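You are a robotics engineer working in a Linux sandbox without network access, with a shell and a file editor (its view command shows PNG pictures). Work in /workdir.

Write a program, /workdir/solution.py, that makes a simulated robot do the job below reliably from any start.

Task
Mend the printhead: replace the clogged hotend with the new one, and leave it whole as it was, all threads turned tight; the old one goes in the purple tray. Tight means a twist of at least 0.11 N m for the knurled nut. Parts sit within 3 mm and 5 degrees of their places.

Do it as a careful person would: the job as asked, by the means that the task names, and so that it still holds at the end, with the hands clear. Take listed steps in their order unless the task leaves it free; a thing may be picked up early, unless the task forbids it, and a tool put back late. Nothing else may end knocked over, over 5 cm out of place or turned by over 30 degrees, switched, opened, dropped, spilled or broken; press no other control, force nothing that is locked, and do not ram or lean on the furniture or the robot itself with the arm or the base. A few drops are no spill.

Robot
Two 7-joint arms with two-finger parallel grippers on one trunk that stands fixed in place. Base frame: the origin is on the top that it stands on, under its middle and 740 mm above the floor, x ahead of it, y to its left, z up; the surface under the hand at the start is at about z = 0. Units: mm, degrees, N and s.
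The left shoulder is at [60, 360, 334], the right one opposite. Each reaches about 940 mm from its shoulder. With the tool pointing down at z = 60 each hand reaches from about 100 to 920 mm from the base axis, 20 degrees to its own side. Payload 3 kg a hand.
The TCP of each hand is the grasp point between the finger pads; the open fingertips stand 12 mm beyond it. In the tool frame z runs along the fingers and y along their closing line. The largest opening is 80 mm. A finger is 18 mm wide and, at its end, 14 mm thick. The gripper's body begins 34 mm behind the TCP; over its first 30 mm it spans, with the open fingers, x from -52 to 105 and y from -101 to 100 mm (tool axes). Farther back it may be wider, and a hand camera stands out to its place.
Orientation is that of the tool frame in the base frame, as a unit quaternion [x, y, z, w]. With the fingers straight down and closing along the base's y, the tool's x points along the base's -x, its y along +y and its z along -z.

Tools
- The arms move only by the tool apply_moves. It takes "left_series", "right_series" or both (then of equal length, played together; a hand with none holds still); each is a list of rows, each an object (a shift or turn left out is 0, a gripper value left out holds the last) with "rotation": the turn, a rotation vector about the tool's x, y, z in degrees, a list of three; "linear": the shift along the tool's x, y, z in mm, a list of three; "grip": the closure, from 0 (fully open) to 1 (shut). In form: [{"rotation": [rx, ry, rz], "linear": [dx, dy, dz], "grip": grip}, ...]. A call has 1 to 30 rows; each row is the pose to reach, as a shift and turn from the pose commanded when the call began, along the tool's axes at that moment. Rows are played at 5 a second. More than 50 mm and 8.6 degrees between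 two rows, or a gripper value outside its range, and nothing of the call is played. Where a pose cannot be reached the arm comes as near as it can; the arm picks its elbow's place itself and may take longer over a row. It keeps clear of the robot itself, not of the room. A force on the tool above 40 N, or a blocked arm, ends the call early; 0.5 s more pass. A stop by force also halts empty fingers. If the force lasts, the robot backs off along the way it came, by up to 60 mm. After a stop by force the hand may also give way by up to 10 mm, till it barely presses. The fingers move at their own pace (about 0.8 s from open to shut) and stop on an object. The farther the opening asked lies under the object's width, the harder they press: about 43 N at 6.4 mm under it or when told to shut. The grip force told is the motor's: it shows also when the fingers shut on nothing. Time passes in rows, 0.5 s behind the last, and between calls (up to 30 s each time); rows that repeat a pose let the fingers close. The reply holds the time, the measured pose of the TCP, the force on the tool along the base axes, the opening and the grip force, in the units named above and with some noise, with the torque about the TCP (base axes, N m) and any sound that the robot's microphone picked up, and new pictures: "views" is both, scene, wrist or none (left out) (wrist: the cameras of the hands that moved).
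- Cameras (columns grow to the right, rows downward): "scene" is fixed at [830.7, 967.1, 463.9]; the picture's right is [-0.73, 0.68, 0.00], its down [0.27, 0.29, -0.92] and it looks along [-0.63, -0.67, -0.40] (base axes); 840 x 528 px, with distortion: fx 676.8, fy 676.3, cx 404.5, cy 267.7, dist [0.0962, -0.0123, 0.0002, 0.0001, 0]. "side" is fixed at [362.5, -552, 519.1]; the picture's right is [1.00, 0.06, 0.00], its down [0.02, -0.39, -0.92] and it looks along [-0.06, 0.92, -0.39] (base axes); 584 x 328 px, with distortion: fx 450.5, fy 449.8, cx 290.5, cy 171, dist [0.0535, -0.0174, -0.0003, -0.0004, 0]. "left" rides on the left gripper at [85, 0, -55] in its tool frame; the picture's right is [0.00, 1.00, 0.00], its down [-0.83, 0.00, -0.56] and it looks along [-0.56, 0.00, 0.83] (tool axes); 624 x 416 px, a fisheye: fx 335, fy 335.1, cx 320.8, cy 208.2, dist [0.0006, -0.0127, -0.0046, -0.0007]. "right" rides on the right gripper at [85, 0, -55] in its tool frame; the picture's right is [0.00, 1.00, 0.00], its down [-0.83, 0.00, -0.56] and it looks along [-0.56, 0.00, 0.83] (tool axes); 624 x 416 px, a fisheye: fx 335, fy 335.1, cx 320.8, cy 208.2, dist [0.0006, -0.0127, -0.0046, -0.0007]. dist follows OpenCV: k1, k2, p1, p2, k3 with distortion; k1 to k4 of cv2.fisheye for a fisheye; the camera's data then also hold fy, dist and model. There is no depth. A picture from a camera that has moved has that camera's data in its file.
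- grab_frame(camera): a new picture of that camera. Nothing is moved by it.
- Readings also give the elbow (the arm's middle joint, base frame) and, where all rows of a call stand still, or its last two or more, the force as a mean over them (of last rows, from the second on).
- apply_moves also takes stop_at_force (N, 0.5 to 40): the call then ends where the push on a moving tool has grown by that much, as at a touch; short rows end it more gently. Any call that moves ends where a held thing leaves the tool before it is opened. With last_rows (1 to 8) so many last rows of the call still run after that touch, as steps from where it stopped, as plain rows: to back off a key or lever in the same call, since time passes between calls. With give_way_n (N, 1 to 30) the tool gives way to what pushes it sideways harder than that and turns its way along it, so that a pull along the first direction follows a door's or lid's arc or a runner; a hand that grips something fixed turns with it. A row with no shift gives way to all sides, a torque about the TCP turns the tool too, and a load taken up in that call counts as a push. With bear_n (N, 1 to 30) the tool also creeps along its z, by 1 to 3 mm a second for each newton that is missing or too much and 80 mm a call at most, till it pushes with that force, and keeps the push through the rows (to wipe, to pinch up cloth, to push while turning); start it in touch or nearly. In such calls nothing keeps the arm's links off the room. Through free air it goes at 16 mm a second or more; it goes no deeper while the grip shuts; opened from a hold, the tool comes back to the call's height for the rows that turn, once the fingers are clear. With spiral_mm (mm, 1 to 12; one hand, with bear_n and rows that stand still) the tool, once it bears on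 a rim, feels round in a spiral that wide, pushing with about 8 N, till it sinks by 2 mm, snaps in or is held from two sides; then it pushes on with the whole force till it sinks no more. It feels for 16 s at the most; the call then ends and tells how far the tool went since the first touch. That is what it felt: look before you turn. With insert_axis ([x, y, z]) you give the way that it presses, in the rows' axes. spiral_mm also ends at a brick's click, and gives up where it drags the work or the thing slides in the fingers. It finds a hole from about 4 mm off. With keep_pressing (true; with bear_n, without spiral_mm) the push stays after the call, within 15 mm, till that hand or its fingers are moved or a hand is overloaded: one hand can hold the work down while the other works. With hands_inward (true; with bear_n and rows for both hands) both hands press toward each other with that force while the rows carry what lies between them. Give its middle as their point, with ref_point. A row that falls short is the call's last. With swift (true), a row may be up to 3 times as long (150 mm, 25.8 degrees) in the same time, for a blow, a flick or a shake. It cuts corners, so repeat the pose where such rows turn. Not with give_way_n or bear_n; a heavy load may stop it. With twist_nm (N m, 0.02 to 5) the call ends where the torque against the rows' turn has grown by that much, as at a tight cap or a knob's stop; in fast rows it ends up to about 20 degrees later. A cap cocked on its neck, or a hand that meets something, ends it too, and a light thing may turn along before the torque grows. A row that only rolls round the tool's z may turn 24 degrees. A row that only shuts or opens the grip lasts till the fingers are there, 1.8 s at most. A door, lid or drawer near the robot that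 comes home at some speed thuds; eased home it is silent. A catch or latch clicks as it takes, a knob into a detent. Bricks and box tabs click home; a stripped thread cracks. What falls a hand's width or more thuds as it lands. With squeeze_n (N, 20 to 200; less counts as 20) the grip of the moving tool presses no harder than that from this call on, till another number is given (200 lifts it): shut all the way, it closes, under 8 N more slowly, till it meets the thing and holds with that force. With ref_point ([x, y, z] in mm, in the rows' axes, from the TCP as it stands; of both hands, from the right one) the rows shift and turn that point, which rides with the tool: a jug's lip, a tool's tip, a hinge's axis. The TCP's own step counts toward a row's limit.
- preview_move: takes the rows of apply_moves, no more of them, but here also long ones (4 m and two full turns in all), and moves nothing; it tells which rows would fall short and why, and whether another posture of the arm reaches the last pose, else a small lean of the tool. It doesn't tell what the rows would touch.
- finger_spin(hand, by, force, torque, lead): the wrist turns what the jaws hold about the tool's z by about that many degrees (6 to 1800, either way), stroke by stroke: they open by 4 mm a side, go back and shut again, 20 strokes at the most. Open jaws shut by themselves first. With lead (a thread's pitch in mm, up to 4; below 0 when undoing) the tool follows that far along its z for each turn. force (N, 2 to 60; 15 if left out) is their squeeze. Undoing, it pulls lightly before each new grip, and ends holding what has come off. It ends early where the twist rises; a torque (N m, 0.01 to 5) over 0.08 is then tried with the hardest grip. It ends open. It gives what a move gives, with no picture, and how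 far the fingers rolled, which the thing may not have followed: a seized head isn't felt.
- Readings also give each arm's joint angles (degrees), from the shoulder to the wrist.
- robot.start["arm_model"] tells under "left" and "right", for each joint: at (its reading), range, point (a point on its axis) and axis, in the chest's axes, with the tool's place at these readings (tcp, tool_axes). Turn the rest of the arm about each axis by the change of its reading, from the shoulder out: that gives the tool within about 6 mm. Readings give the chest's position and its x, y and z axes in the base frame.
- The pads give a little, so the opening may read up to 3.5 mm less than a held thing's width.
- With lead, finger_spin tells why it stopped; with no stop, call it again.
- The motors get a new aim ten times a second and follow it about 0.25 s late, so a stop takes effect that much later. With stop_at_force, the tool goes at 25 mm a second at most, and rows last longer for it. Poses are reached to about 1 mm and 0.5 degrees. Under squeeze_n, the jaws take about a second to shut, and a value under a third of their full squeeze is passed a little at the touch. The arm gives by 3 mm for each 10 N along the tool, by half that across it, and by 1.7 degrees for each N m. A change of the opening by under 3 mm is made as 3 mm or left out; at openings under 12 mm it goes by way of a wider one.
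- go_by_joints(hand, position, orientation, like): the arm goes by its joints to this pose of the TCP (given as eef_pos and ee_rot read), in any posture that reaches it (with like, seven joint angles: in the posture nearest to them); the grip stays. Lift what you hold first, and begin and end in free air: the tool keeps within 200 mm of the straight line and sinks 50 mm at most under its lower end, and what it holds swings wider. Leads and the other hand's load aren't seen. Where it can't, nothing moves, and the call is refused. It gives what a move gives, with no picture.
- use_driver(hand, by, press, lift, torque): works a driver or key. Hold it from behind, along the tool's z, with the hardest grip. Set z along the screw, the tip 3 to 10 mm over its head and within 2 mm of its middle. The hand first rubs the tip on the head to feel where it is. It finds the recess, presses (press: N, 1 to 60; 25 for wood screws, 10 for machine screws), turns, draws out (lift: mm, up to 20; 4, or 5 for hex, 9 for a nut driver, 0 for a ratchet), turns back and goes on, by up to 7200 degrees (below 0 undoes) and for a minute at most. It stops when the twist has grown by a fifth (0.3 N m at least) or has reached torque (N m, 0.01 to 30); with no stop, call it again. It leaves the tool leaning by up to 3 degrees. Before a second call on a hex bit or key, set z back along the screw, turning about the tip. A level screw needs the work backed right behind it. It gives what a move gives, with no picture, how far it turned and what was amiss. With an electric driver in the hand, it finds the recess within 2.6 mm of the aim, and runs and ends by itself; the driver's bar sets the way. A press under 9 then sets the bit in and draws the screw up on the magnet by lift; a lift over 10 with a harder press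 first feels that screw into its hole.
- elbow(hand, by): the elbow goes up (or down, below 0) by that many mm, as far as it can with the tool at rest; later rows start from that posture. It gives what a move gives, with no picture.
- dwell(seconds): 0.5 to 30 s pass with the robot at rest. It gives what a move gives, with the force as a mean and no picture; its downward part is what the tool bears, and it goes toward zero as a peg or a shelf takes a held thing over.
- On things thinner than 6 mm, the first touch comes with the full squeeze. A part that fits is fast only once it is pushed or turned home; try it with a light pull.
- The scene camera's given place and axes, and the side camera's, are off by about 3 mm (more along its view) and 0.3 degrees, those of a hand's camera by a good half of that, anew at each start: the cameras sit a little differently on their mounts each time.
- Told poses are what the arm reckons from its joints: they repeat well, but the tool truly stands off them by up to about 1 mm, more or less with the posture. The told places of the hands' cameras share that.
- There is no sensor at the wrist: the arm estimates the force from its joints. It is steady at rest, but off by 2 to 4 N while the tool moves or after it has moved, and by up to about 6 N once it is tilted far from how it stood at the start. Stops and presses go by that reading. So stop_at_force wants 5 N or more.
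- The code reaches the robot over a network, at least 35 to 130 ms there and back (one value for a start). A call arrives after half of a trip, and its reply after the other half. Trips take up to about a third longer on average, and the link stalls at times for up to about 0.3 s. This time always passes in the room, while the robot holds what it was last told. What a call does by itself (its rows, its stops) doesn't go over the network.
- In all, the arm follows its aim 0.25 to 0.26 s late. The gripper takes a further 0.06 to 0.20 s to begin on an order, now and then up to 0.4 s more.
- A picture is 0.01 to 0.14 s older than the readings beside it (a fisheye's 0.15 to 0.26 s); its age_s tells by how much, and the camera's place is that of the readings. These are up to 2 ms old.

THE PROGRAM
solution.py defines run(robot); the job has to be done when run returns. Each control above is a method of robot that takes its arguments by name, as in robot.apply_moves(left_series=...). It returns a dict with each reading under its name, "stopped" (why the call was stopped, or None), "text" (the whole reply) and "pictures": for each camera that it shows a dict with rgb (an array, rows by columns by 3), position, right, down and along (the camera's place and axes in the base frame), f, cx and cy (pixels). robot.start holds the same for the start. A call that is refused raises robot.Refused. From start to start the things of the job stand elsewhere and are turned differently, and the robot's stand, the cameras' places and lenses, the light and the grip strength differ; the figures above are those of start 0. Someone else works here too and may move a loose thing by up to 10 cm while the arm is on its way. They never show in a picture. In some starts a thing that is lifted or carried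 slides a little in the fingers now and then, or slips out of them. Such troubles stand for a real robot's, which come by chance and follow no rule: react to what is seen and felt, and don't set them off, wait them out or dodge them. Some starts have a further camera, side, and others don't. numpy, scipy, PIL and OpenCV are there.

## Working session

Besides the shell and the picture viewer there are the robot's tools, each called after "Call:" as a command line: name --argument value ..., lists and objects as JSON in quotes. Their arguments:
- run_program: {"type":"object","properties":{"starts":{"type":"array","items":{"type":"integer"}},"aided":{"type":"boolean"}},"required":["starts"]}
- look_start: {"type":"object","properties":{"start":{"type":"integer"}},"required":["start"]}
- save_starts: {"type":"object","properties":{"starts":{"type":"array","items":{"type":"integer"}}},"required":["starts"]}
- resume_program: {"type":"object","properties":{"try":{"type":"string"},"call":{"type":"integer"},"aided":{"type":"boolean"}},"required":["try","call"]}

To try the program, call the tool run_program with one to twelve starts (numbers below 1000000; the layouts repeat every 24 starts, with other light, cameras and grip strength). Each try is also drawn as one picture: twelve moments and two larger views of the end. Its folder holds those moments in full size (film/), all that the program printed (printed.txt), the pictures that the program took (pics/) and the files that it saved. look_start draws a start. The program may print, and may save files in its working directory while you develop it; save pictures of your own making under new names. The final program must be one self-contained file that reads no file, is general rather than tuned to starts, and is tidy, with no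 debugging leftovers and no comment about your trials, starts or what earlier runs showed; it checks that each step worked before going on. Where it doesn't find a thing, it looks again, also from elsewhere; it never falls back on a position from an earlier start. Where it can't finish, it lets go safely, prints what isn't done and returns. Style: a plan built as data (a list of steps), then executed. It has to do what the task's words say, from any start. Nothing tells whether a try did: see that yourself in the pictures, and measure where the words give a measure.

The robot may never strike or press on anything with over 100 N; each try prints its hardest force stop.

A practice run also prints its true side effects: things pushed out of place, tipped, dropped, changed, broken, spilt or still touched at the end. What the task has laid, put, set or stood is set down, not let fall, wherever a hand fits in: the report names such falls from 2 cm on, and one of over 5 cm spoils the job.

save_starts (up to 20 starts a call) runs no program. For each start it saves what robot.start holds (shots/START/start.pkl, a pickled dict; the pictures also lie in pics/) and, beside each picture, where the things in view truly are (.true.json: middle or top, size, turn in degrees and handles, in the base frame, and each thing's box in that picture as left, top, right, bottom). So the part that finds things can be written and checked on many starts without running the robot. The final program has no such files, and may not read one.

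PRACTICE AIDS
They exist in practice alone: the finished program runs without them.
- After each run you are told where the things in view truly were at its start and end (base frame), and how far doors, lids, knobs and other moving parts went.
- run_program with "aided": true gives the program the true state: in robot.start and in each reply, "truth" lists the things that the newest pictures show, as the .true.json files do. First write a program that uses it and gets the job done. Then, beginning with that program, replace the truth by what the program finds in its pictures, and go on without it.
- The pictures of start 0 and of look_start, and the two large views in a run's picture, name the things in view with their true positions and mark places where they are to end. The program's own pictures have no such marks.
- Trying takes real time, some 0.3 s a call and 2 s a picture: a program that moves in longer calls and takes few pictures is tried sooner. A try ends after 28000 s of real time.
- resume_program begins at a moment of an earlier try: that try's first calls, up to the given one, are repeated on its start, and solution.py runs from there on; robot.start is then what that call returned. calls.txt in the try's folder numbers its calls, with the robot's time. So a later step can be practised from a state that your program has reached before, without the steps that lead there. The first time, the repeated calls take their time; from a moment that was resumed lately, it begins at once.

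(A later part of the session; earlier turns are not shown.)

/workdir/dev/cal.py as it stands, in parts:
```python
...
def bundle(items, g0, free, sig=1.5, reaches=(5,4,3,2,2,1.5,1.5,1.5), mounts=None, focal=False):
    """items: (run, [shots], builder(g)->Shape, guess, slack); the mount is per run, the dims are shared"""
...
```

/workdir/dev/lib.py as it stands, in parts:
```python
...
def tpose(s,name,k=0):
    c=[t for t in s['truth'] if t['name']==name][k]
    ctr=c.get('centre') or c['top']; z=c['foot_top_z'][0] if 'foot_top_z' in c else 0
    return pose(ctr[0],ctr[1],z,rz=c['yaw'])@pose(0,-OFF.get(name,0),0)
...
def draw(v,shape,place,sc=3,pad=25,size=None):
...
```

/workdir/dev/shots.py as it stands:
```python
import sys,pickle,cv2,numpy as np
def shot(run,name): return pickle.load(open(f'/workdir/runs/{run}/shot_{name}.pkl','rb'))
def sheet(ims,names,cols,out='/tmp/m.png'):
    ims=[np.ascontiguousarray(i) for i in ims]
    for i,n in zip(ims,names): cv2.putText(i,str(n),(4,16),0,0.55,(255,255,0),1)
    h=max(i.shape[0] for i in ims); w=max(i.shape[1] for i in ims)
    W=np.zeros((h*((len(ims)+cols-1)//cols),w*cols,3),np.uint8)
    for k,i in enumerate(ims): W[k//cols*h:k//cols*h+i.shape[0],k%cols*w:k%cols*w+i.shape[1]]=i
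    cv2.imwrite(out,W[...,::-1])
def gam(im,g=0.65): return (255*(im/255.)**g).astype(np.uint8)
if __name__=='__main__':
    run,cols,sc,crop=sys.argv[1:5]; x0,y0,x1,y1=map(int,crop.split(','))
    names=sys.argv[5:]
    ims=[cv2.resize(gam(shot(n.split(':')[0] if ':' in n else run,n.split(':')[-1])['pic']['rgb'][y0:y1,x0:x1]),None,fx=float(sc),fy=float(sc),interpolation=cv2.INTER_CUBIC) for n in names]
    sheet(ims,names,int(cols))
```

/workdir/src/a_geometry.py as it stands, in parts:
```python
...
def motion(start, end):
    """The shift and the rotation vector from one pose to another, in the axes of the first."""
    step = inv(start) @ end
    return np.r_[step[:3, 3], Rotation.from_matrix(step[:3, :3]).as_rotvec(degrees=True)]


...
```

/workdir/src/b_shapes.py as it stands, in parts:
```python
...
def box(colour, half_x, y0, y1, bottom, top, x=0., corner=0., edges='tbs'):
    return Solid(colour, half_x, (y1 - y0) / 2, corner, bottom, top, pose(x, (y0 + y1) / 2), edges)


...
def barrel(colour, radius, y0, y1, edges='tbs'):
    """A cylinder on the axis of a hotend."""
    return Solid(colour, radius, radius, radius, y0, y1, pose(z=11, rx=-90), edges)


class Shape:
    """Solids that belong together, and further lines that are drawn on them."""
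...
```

```bash
cd /workdir && cat dev/lib.py dev/xb.py dev/cal.py /tmp/t.py; nproc; free -g
```

```text
import sys,glob,pickle,os,time; sys.path.insert(0,'/workdir/dev')
from shots import shot,sheet,gam
for _f in sorted(glob.glob('/workdir/src/[a-z]_*.py')): exec(compile(open(_f).read(),_f,'exec'))
np.set_printoptions(precision=2,suppress=True,linewidth=200)
OFF = {'head carriage': 24, 'neck clamp': 0, 'cooling duct': -9, 'clogged hotend': -3.5, 'new hotend': -3.5}
def tpose(s,name,k=0):
    c=[t for t in s['truth'] if t['name']==name][k]
    ctr=c.get('centre') or c['top']; z=c['foot_top_z'][0] if 'foot_top_z' in c else 0
    return pose(ctr[0],ctr[1],z,rz=c['yaw'])@pose(0,-OFF.get(name,0),0)
def view(s,mount=None): return View(s['pic'],s['p'],s['w'],CAMERA if mount is None else mount)
def draw(v,shape,place,sc=3,pad=25,size=None):
    px,n,_=sight(v,shape,place,[0]); off=np.arange(-2,2.1,.5); c=v.contrast(px,n,off); k=c.argmax(1)
    x0,y0=np.maximum(px.min(0)-pad,0).astype(int); x1,y1=np.minimum(px.max(0)+pad,[624,416]).astype(int)
    if size: sc=min(size/(x1-x0),size/(y1-y0))
    im=cv2.resize(gam(v.picture['rgb'][y0:y1,x0:x1]),None,fx=sc,fy=sc,interpolation=cv2.INTER_CUBIC)
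    for (u,w),kk,cc in zip(px,k,c.max(1)):
        cv2.circle(im,(int(((u-x0+.5)*sc-.5)*8),int(((w-y0+.5)*sc-.5)*8)),11,(0,0,255) if cc<4.5 else (0,255,0) if abs(off[kk])<.6 else (255,0,0),-1,cv2.LINE_AA,3)
    return im

import pickle, time, os
np.set_printoptions(precision=2, suppress=True, linewidth=220)
LOG = open('log.txt', 'a')
def log(*a): print(*a, file=LOG, flush=True)
def tr(rep, *names): return [(x['name'][:6], x.get('centre'), x.get('yaw'), x.get('tilt')) for x in rep.get('truth', []) if x['name'] in names]
def upright(place, y, z, turn=0, x=0): return place @ pose(x, y, z, rz=turn - 90) @ pose(ry=180)
class X:
    def __init__(s, robot, hand, mount):
        s.r, s.h, s.mount = robot, hand, mount; s.t = time.time(); s.aim = None
        s.take(robot.start, 'start')
    def take(s, rep, what=''):
        s.rep = rep; h = s.h
        s.T = pose(*rep[h + '_eef_pos']); s.T[:3, :3] = Rotation.from_quat(rep[h + '_ee_rot']).as_matrix()
        s.F = np.array(rep.get(h + '_mean force', rep[h + '_contact_force']), float); s.w = rep[h + '_grip_width']; s.q = np.array(rep[h + '_joint angles'])
        if s.aim is None: s.aim = s.T
        t = time.time()
        extra = [l[:70] for l in rep['text'].split('\n') if not l.startswith(('left_', 'right_', 'chest', 'clock', 'hardest', 'stops so', 'right joints', 'left joints'))]
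        log('%6.1f %3.0fs %-8s' % (rep['clock'], t - s.t, what), s.T[:3, 3], 'err', motion(s.aim, s.T), 'F', s.F, 'Mz', rep[h + '_moment'][2], 'w', s.w, rep[h + '_grip_force'], 'j7', round(s.q[6]), *extra); s.t = t
        if rep['stopped'] and "row's line" in rep['text']:
            way = [A @ pose(*motion(A, B) * k / 20) for A, B in zip(s.way, s.way[1:]) for k in range(21)]
            s.aim = min(way, key=lambda A: norm(motion(A, s.T)))
        elif rep['stopped'] or norm(motion(s.aim, s.T)[:3]) > 2.5: s.aim = s.T
        return rep
    def play(s, ways, what='rows', **kw):
        while ways:
            part, ways = ways[:30], ways[30:]; rows = []
            for T, w in part:
                m = motion(s.aim, T); rows.append({'linear': m[:3].tolist(), 'rotation': m[3:].tolist()})
                if w is not None: rows[-1]['grip'] = 1 - w / 80
            s.way = [s.aim] + [T for T, w in part]; s.aim = part[-1][0]
            if s.take(s.r.apply_moves(**{s.h + '_series': rows}, **kw), what)['stopped']: return True
        return False
    def line(s, A, B, step=40.):
        m = motion(A, B); n = max(1, int(np.ceil(max(norm(m[:3]) / step, norm(m[3:]) / 8.3))))
        return [A @ pose(*m * k / n) for k in range(1, n + 1)]
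    def go(s, *Ts, w=None, step=40., hold=0, what='go', **kw):
        ways, A = [], s.aim
        for B in Ts: ways += s.line(A, B, step); A = B
        return s.play([(T, w) for T in ways + ways[-1:] * hold], what, **kw)
    def width(s, w, **kw): return s.play([(s.aim, w)], 'grip %.0f' % w, **kw)
    def joints(s, T, like):
        s.aim = T
        s.take(s.r.go_by_joints(hand=s.h, position=T[:3, 3].tolist(), orientation=Rotation.from_matrix(T[:3, :3]).as_quat().tolist(), like=list(map(float, like))), 'joints')
    def hop(s, T):
        Q, E, W = ik(s.h, T[:3, 3], T[:3, :3]); s.joints(T, Q[np.argmin(np.abs(Q[:, 2]) + np.abs(Q[:, 4]))])
    def look(s, name, *names):
        rep = s.r.grab_frame(camera=s.h); pic = rep['pictures'][s.h]
        pickle.dump(dict(pic=pic, p=s.T[:3, 3], R=s.T[:3, :3], w=s.w, q=s.q, truth=rep.get('truth'), name=name), open('shot_%s.pkl' % name, 'wb'))
        log('        look', name, tr(rep, *names))
        return View(pic, s.T[:3, 3], s.w, s.mount)
def raised(T, dz): return pose(z=dz) @ T
def locate(v, shape, guess, spans, slack, what=''):
    P, sc = snap([v], shape, guess, spans); P, sh = fit([v], shape, P, slack)
    log('        fit', what, motion(guess, P), 'score %.2f share %.2f' % (sc, sh)); return P
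from lib import *
def bundle(items, g0, free, sig=1.5, reaches=(5,4,3,2,2,1.5,1.5,1.5), mounts=None, focal=False):
    """items: (run, [shots], builder(g)->Shape, guess, slack); the mount is per run, the dims are shared"""
    runs=sorted({i[0] for i in items}); g=dict(g0); M={r:(mounts or {}).get(r,CAMERA) for r in runs}
    P=[i[3].copy() for i in items]; V=[[view(s) for s in i[1]] for i in items]
    n=len(free)+7*len(runs)+6*len(items); x=np.zeros(n); F={r:0. for r in runs}
    sg=np.r_[[sig]*len(free),([1.5,1.5,2.5,.2,.2,.2,1 if focal else 1e-4] if mounts is None else [1e-3]*7)*len(runs),np.hstack([np.array(i[4])+1e-4 for i in items])]
    for reach in reaches:
        Js,rs,ws,who=[],[],[],[]; cache={}
        for k,(run,S,build,_,_) in enumerate(items):
            if build not in cache: cache[build]=(build(g),[build(dict(g,**{f:g[f]+.01})) for f in free])
            sh,dsh=cache[build]
            for v,s in zip(V[k],S):
                v.mount=M[run]; v.picture=dict(s['pic'],f=s['pic']['f']*(1+F[run]/100),fy=s['pic']['fy']*(1+F[run]/100)); eye=carry(inv(P[k]),v.eye)
                alle=lambda h: np.vstack([h.fixed_edges]+[q.side_edges(eye) for q in h.solids if 's' in q.edges])
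                E=alle(sh); ok=~sh.hides(E[:,:3],eye); ok&=v.shows(carry(P[k],E[:,:3]))
                px,nn,sl=sight(v,sh,P[k],range(12)); assert len(px)==ok.sum()
                if len(px)<10: continue
                J=np.zeros((len(px),n)); o=len(free)+7*runs.index(run); J[:,o:o+6]=sl[:,6:]; J[:,o+6]=dot(px-[320.8,208.2],nn)/100
                o=len(free)+7*len(runs)+6*k; J[:,o:o+6]=sl[:,:6]
                for j,h in enumerate(dsh):
                    E2=alle(h)
                    if len(E2)==len(E): J[:,j]=np.clip(dot(v.project(carry(P[k],E2[ok,:3]))-px,nn)/.01,-8,8)
                off=np.arange(-reach-.5,reach+.6,.5); c=v.contrast(px,nn,off); a,b,d=c[:,:-2],c[:,1:-1],c[:,2:]
                pk=(b>=a)*(b>d)*b; best=np.arange(len(px)),(pk*np.exp(-.8*(off[1:-1]/reach)**2)).argmax(1)
                Js.append(J); rs.append(off[1:-1][best[1]]+np.clip(.25*(a-d)[best]/np.minimum((a-2*b+d)[best],-1e-6),-.25,.25)); ws.append(np.clip((pk[best]-3)/10,0,1)); who+=[k]*len(px)
        J,r,w0=np.vstack(Js),np.hstack(rs),np.hstack(ws); d=np.zeros(n)
        for it in range(8):
            w=4*w0/(1+(4*(r-J@d)/reach)**2)**2; H=np.diag(sg**-2)+J.T@(J*w[:,None]); d=np.linalg.solve(H,J.T@(w*r)-x/sg**2)
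        x+=d
        for j,f in enumerate(free): g[f]+=d[j]
        for j,rn in enumerate(runs): o=len(free)+7*j; M[rn]=M[rn]@pose(*d[o:o+6]); F[rn]+=d[o+6]
        for k in range(len(items)): o=len(free)+7*len(runs)+6*k; P[k]=P[k]@pose(*d[o:o+6])
    sd=np.sqrt(np.diag(inv(H))); good=(np.abs(r-J@d)<.7)&(w0>.15); who=np.array(who)
    print(', '.join('%s=%.2f(%.2f)'%(f,g[f],sd[j]) for j,f in enumerate(free)))
    print('share',np.array([good[who==k].mean() for k in range(len(items))]))
    if mounts is None:
        for rn in runs: print(rn,motion(CAMERA,M[rn]),'f%%=%.2f'%F[rn])
    return g,M,P,V
from lib import *
th=make_things(); M=CAMERA @ pose(0.23, -0.78, -1.14, -0.09, -0.02, 0.32)
ims=[];ns=[]
for run,n,name,tn in [('012_start4','old_tray','tray','purple tray'),('012_start4','old_in','tray','purple tray'),('010_start110','t0','tray','purple tray'),('012_start4','new0','new hotend','new hotend'),('012_start4','new1','new hotend','new hotend'),('010_start110','n2','new hotend','new hotend'),('010_start110','n3','new hotend','new hotend'),('012_start4','new_in','new hotend','new hotend')]:
    s=shot(run,n); v=view(s,M if '012' in run else None); P=tpose(s,tn,-1 if name=='tray' else 0); P[2,3]-=.8*('012' in run)
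    P1,sc=snap([v],th[name].shape,P,[3,3,0,0,0,3]); P1,sh=fit([v],th[name].shape,P1,[2,2,.5,0,0,2]); print(n,motion(P,P1),sc,sh)
    ims.append(draw(v,th[name].shape,P1,size=460)); ns.append(n)
sheet(ims,ns,4)
2
               total        used        free      shared  buff/cache   available
Mem:               3           0           3           0           0           3
Swap:              0           0           0
```

```bash
cd /workdir && cp /tmp/t.py dev/t1.py && python3 dev/t1.py; cat dev/r3.py dev/e8.py dev/k1.py dev/shots.py; cat dev/r2.py
```

```text
old_tray [-0.39 -0.59 -0.82  0.    0.   -0.03] 0.92432106 0.6129032258064516
old_in [ 0.07 -0.08 -1.69  0.    0.   -0.2 ] 0.69914865 0.6881720430107527
t0 [-0.36 -0.2  -1.18  0.    0.   -0.08] 0.869428 0.6344086021505376
new0 [-0.22  0.58  0.02  0.    0.    0.29] 0.87741476 0.6916666666666667
new1 [-0.12  0.61 -0.11  0.    0.    0.35] 0.76143444 0.5966386554621849
n2 [ 0.54 -1.58 -0.08  0.    0.   -0.51] 0.5458139 0.5433070866141733
n3 [ 1.05 -0.69 -0.19  0.    0.   -0.28] 1.018267 0.5945945945945946
new_in [-0.15 -0.1  -0.07  0.    0.   -0.57] 0.8615798 0.6134453781512605
from r2 import *
import kin
def things_true(l):
    T=truthof(l); c=T['head carriage'][0]; H=pose(*c['centre'][:2],0,rz=c['yaw'])@pose(0,-24)
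    c=T['new hotend'][0]; N=pose(*c['centre'][:2],0,rz=c['yaw'])@pose(0,3.5)
    c=T['purple tray'][0]; R=pose(*(c.get('centre') or c['top'])[:2],0,rz=c['yaw'])
    return H,N,R
def room_of(l):
    H,N,R=things_true(l); room=Room()
    solids=[box(None,58,-54,102,0,13).placed(H),box(None,31,-45,92,0,66).placed(H),box(None,29,-29,29,0,104).placed(H),box(None,11,-35,28,0,22).placed(N),box(None,70,-55,55,0,28,corner=12).placed(R)]
    for n in ('left0','left1','left2','right0','right1','right2'): room.add(view(shot(runof(l),n)),solids)
    room.settle(); return room
if __name__=='__main__':
    T=kin.down(30,20); P=pose(400,100,100); P[:3,:3]=T
    for h in ('left','right'):
        Q=postures(h,P); b,t=skeleton(h,Q); print(len(Q),np.abs(t-P).max())
    ims=[]
    for l in range(24):
        t=time.time(); room=room_of(l); dt=time.time()-t
        im=cv2.applyColorMap((room.heights/280*255).astype(np.uint8),cv2.COLORMAP_TURBO)[...,::-1]; im=cv2.resize(im,None,fx=3,fy=3,interpolation=0).copy()
        im[room.bare>40]=(150,120,60)
        px=lambda p: np.rint((p[...,:2]-room.LOW[:2])/4).astype(np.int32)[...,::-1]
        H,N,R=things_true(l)
        for L in leaflets(l): cv2.polylines(im,[px(carry(L,[[-210,-96,0],[210,-96,0],[210,96,0],[-210,96,0]]))],True,(255,255,255))
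        cv2.polylines(im,[px(carry(H,[[-58,-54,0],[58,-54,0],[58,102,0],[-58,102,0]]))],True,(0,255,0)); cv2.circle(im,px(H[:3,3]).tolist(),34,(0,255,0))
        cv2.circle(im,px(N[:3,3]).tolist(),6,(255,0,0),-1); cv2.circle(im,px(R[:3,3]).tolist(),14,(255,0,255))
        for y in (-360,0,360): cv2.circle(im,px(np.array([60*(y!=0),y,0])).tolist(),16,(255,255,255),2)
        ims.append(im[::-1,::-1]); 
    print(dt)
    sheet(ims[:12],range(12),4,'/tmp/m.png'); sheet(ims[12:],range(12,24),4,'/tmp/m2.png')
def joints(a, p, R, like, what='joints'):
    try:
        a.take(a.r.go_by_joints(hand=a.h, position=list(map(float, p)), orientation=Rot.from_matrix(R).as_quat().tolist(), like=list(map(float, like))), what)
        log('        err', (a.p - p).round(2))
    except a.r.Refused as e:
        log('REFUSED', e); print('refused', what)
def normal(a, p, R):
    Q, E, W = ik(a.h, p, R); return Q[np.argmin(np.abs(Q[:, 4]) + np.abs(Q[:, 2]))]
def run(robot):
    L, Rr = Arm(robot, 'left'), Arm(robot, 'right')
    def view(a, az, r, z, pitch, name=None):
        sg = 1 if a.h == 'left' else -1
        p = np.array([60, 360 * sg, z]) + r * rz(sg * az)[:, 0]; R = down(sg * az, pitch)
        joints(a, p, R, normal(a, p, R), 'view')
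        if name:
            a.take(robot.dwell(seconds=.5), 'dwell'); a.snap(a.h + name)
    for a in (L, Rr): a.go([a.p[0], a.p[1], 420], step=50)
    view(L, 45, 470, 430, 35, '0'); view(Rr, 25, 520, 430, 25, '0'); view(Rr, -15, 620, 430, 25, '1'); view(Rr, -55, 450, 430, 40, '2'); view(Rr, 60, 450, 430, 0)
    view(L, 0, 560, 430, 25, '1'); view(L, -50, 450, 430, 40, '2')
    T = robot.start['truth']
    if START % 24 in (13, 14, 15, 21, 22):
        a = Rr; view(L, 90, 450, 430, 0)
        T = T + a.snap('park')['truth'] + pickle.load(open('shot_right2.pkl', 'rb'))['truth'] + pickle.load(open('shot_right1.pkl', 'rb'))['truth']
        t = [t for t in T if t['name'] == 'new hotend'][0]; yaw = t['yaw']; O = np.array(t['centre']) - rz(yaw) @ [0, -3.5, 11]
        p = O + [0, 0, 330]; R = down(yaw - 90); joints(a, p, R, normal(a, p, R))
        for k, (dy, z) in enumerate([(0, 130), (0, 60), (90, 60), (180, 60), (0, 45)]):
            p = O + [0, 0, z]; R = down(yaw - 90 + dy); joints(a, p, R, normal(a, p, R))
            a.take(robot.dwell(seconds=.5), 'dwell'); a.snap('n%d' % k)
        R0 = a.R.copy(); p0 = a.p.copy(); log('POS')
        def step(d, n=1, **kw):
            b = a.p.copy(); d = np.array(d, float)
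            rep = robot.apply_moves(**{a.h + '_series': [{'linear': (a.R.T @ d * k / n).tolist()} for k in range(1, n + 1)]}, **kw)
            a.p = np.array(rep[a.h + '_eef_pos']); log('step', d.round(2), n, kw, 'got', (a.p - b).round(2), 'from p0', (a.p - p0).round(2), rep[a.h + '_ee_rot'], rep['clock'])
        for d in [(0, 0, 0), (0, 0, 0), (0, 0, 30), (0, 0, 0), (0, 0, -20), (0, 0, 0), (0, 0, -5), (0, 0, -5)]: step(d)
        for k in range(4): step(p0 - a.p)
        for d in [(.3, 0, 0)] * 3 + [(-.3, 0, 0)] * 4 + [(0, .3, 0)] * 3 + [(0, -.3, 0)] * 4: step(d)
        step((0, 0, 20), 4); step((0, 0, -10), 5); step((0, 0, -10), 5, stop_at_force=8)
        for k in range(3): step(p0 - a.p)
        a.go([a.p[0], a.p[1], 150], step=50)
        t = [t for t in T if t['name'] == 'purple tray'][0]; O = np.array(t['top'])
        p = O + [0, 0, 150]; R = down(t['yaw']); joints(a, p, R, normal(a, p, R)); a.take(robot.dwell(seconds=.5), 'dwell'); a.snap('t0')
    print('done')
from lib import *
def feats(rgb):
    x=np.log(cv2.GaussianBlur(rgb.astype(np.float32),(0,0),1.0)+8)
    return np.dstack([x[...,0]-x[...,1],x[...,1]-x[...,2],x.mean(2)])
def runof(l): return '009_start%d'%(96+l) if l<12 else '010_start%d'%(96+l)
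def woodcol(F):
    c=np.array([.12,.25]); m=None
    for r in (.15,.09,.06,.05):
        m=(np.abs(F[::4,::4,0]-c[0])<r*.6)&(np.abs(F[::4,::4,1]-c[1])<r)&(F[::4,::4,2]>4.65); c=np.median(F[::4,::4][m],0)
    return c,m.mean()
if __name__=='__main__':
  for l in range(24):
    out=[]
    for n in ('left0','left1','left2','right0','right1','right2'):
        s=shot(runof(l),n); c,m=woodcol(feats(s['pic']['rgb'])); out.append('%.2f %.2f %.2f(%2d)'%(*c,m*100))
    print(l,' | '.join(out))
import sys,pickle,cv2,numpy as np
def shot(run,name): return pickle.load(open(f'/workdir/runs/{run}/shot_{name}.pkl','rb'))
def sheet(ims,names,cols,out='/tmp/m.png'):
    ims=[np.ascontiguousarray(i) for i in ims]
    for i,n in zip(ims,names): cv2.putText(i,str(n),(4,16),0,0.55,(255,255,0),1)
    h=max(i.shape[0] for i in ims); w=max(i.shape[1] for i in ims)
    W=np.zeros((h*((len(ims)+cols-1)//cols),w*cols,3),np.uint8)
    for k,i in enumerate(ims): W[k//cols*h:k//cols*h+i.shape[0],k%cols*w:k%cols*w+i.shape[1]]=i
    cv2.imwrite(out,W[...,::-1])
def gam(im,g=0.65): return (255*(im/255.)**g).astype(np.uint8)
if __name__=='__main__':
    run,cols,sc,crop=sys.argv[1:5]; x0,y0,x1,y1=map(int,crop.split(','))
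    names=sys.argv[5:]
    ims=[cv2.resize(gam(shot(n.split(':')[0] if ':' in n else run,n.split(':')[-1])['pic']['rgb'][y0:y1,x0:x1]),None,fx=float(sc),fy=float(sc),interpolation=cv2.INTER_CUBIC) for n in names]
    sheet(ims,names,int(cols))
from lib import *
from k1 import runof
import json
def truthof(l):
    T={}
    for f in sorted(glob.glob(f'/workdir/shots/{l}/pics/*.true.json')):
        d=json.load(open(f))
        for t in (d if isinstance(d,list) else d.get('things',d)): T.setdefault(t['name'],[]).append(t)
    return T
def leaflets(l):
    out={}
    for n in ('left0','left1','left2','right0','right1','right2'):
        for t in shot(runof(l),n)['truth'] or []:
            if t['name']=='leaflet': out[tuple(t['centre'])]=pose(*t['centre'][:2],0,rz=t['yaw'])
    return list(out.values())
if __name__=='__main__':
  for l in (0,2,4,7,10,13,16,19,22):
    for n in ('left0','left1','left2','right0','right1','right2'):
        s=shot(runof(l),n); v=view(s); L=leaflets(l)[0]
        g=np.array([[x,-96+193*h,265*h] for x in np.linspace(-190,190,20) for h in np.linspace(.1,.9,12)]); P=carry(L,g); ok=v.shows(P)
        if ok.sum()<100: continue
        px=np.rint(v.project(P[ok])).astype(int); t=v.tones[px[:,1],px[:,0]]
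        front=(carry(inv(L),v.eye)-[0,-96,0])@[0,-265,193]>0
        print(l,n,'front' if front else 'back',np.percentile(t,[15,50,85],axis=0).T.round(2).tolist())
  for l in (0,3,7,11,12,19):
    v=view(shot(runof(l),'right0')); print('grey',l,np.percentile(v.tones[60:200,250:400].reshape(-1,3),[5,50,95],axis=0).T.round(2).tolist())
  for l,n in ((20,'right0'),(20,'right1'),(20,'left1')):
    v=view(shot(runof(l),n)); print('floor',l,np.percentile(v.tones[150:280,100:500].reshape(-1,3),[5,50,95],axis=0).T.round(2).tolist())
```

View /tmp/m.png

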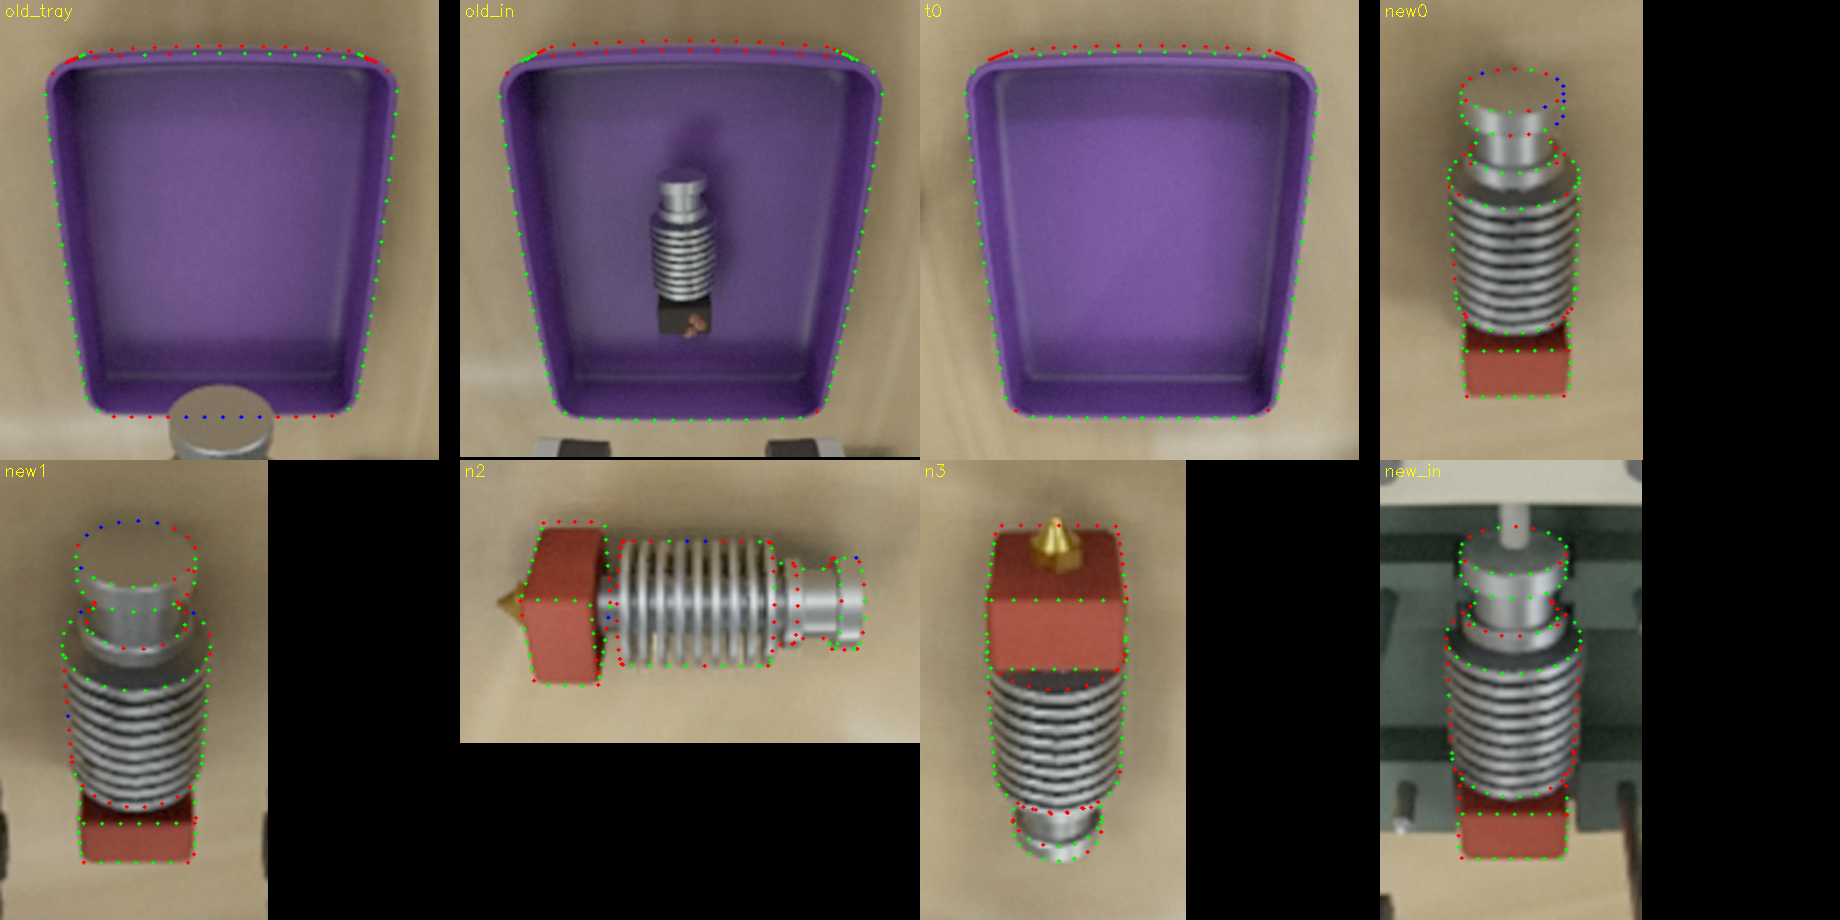

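```bash
cd /workdir && cat > dev/c6.py <<'E'
from cal import *
def hb(g):
    return Shape([box('red', g['bx'], g['b0'], g['b1'], g['bz0'], g['bz1'], corner=.8), barrel('steel', g['r1'], g['y0'], g['y1']),
                  barrel('steel', g['r2'], g['y1'], g['y2'], 'ts'), barrel('steel', g['r3'], g['y2'], g['y3'], 's'),
                  barrel('steel', g['r4'], g['y3'], g['y4'])])
g0=dict(bx=9.5,b0=-27.4,b1=-16.2,bz0=1.,bz1=21.5,r1=10.7,y0=-12.4,y1=12.6,r2=8,y2=17.8,r3=6,y3=23.9,r4=8,y4=27.8)
items=[]
for run in ('010_start110','010_start111','010_start117'):
    S=[shot(run,'n%d'%k) for k in range(5)]
    ps=[tpose(s,'new hotend') for s in S]
    S=[s for s,p in zip(S,ps) if norm(p-ps[-1])<.5]; print(run,len(S),[t for t in S[0]['truth'] if t['name']=='new hotend'])
    items.append((run,S,hb,ps[-1],[1,1,.7,0,0,1]))
free=[k for k in g0 if k!='y4']
g,M,P,V=bundle(items,g0,free,sig=1.,reaches=(4,4,3,3,2,2,1.5,1.5,1.5))
ims=[]
for k in range(3):
    print(motion(items[k][3],P[k]))
    for v in V[k][-4:]: ims.append(draw(v,hb(g),P[k],size=440))
sheet(ims,range(len(ims)),4)
E
python3 dev/c6.py
```

```text
010_start110 5 [{'name': 'new hotend', 'centre': [325.0, 60.0, 11.0], 'size': [22.0, 63.0, 22.0], 'yaw': -21.0, 'tilt': 0, 'foot_top_z': [0.0, 22.0]}]
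010_start111 5 [{'name': 'new hotend', 'centre': [633.0, -115.0, 11.0], 'size': [22.0, 63.0, 22.0], 'yaw': -50.0, 'tilt': 0, 'foot_top_z': [0.0, 22.0]}]
010_start117 5 [{'name': 'new hotend', 'centre': [396.0, -90.0, 11.0], 'size': [22.0, 63.0, 22.0], 'yaw': -68.0, 'tilt': 0, 'foot_top_z': [0.0, 22.0]}]
bx=9.27(0.03), b0=-27.56(0.13), b1=-16.34(0.11), bz0=1.12(0.15), bz1=21.63(0.06), r1=10.66(0.03), y0=-11.08(0.10), y1=12.86(0.06), r2=7.72(0.05), y2=17.77(0.06), r3=4.88(0.07), y3=23.79(0.06), r4=7.82(0.04)
share [0.7  0.62 0.34]
010_start110 [ 0.53 -0.62 -0.66 -0.12  0.19  0.11] f%=-0.00
010_start111 [ 1.92  0.58  4.84 -0.05  0.02 -0.08] f%=0.00
010_start117 [ 0.51 -0.05  0.59  0.02  0.07  0.  ] f%=-0.00
[ 0.13 -0.72  0.03 -0.   -0.   -0.08]
[-0.16  0.24  0.25  0.    0.   -0.66]
[ 0.3  -0.36  0.04  0.   -0.   -0.55]
```

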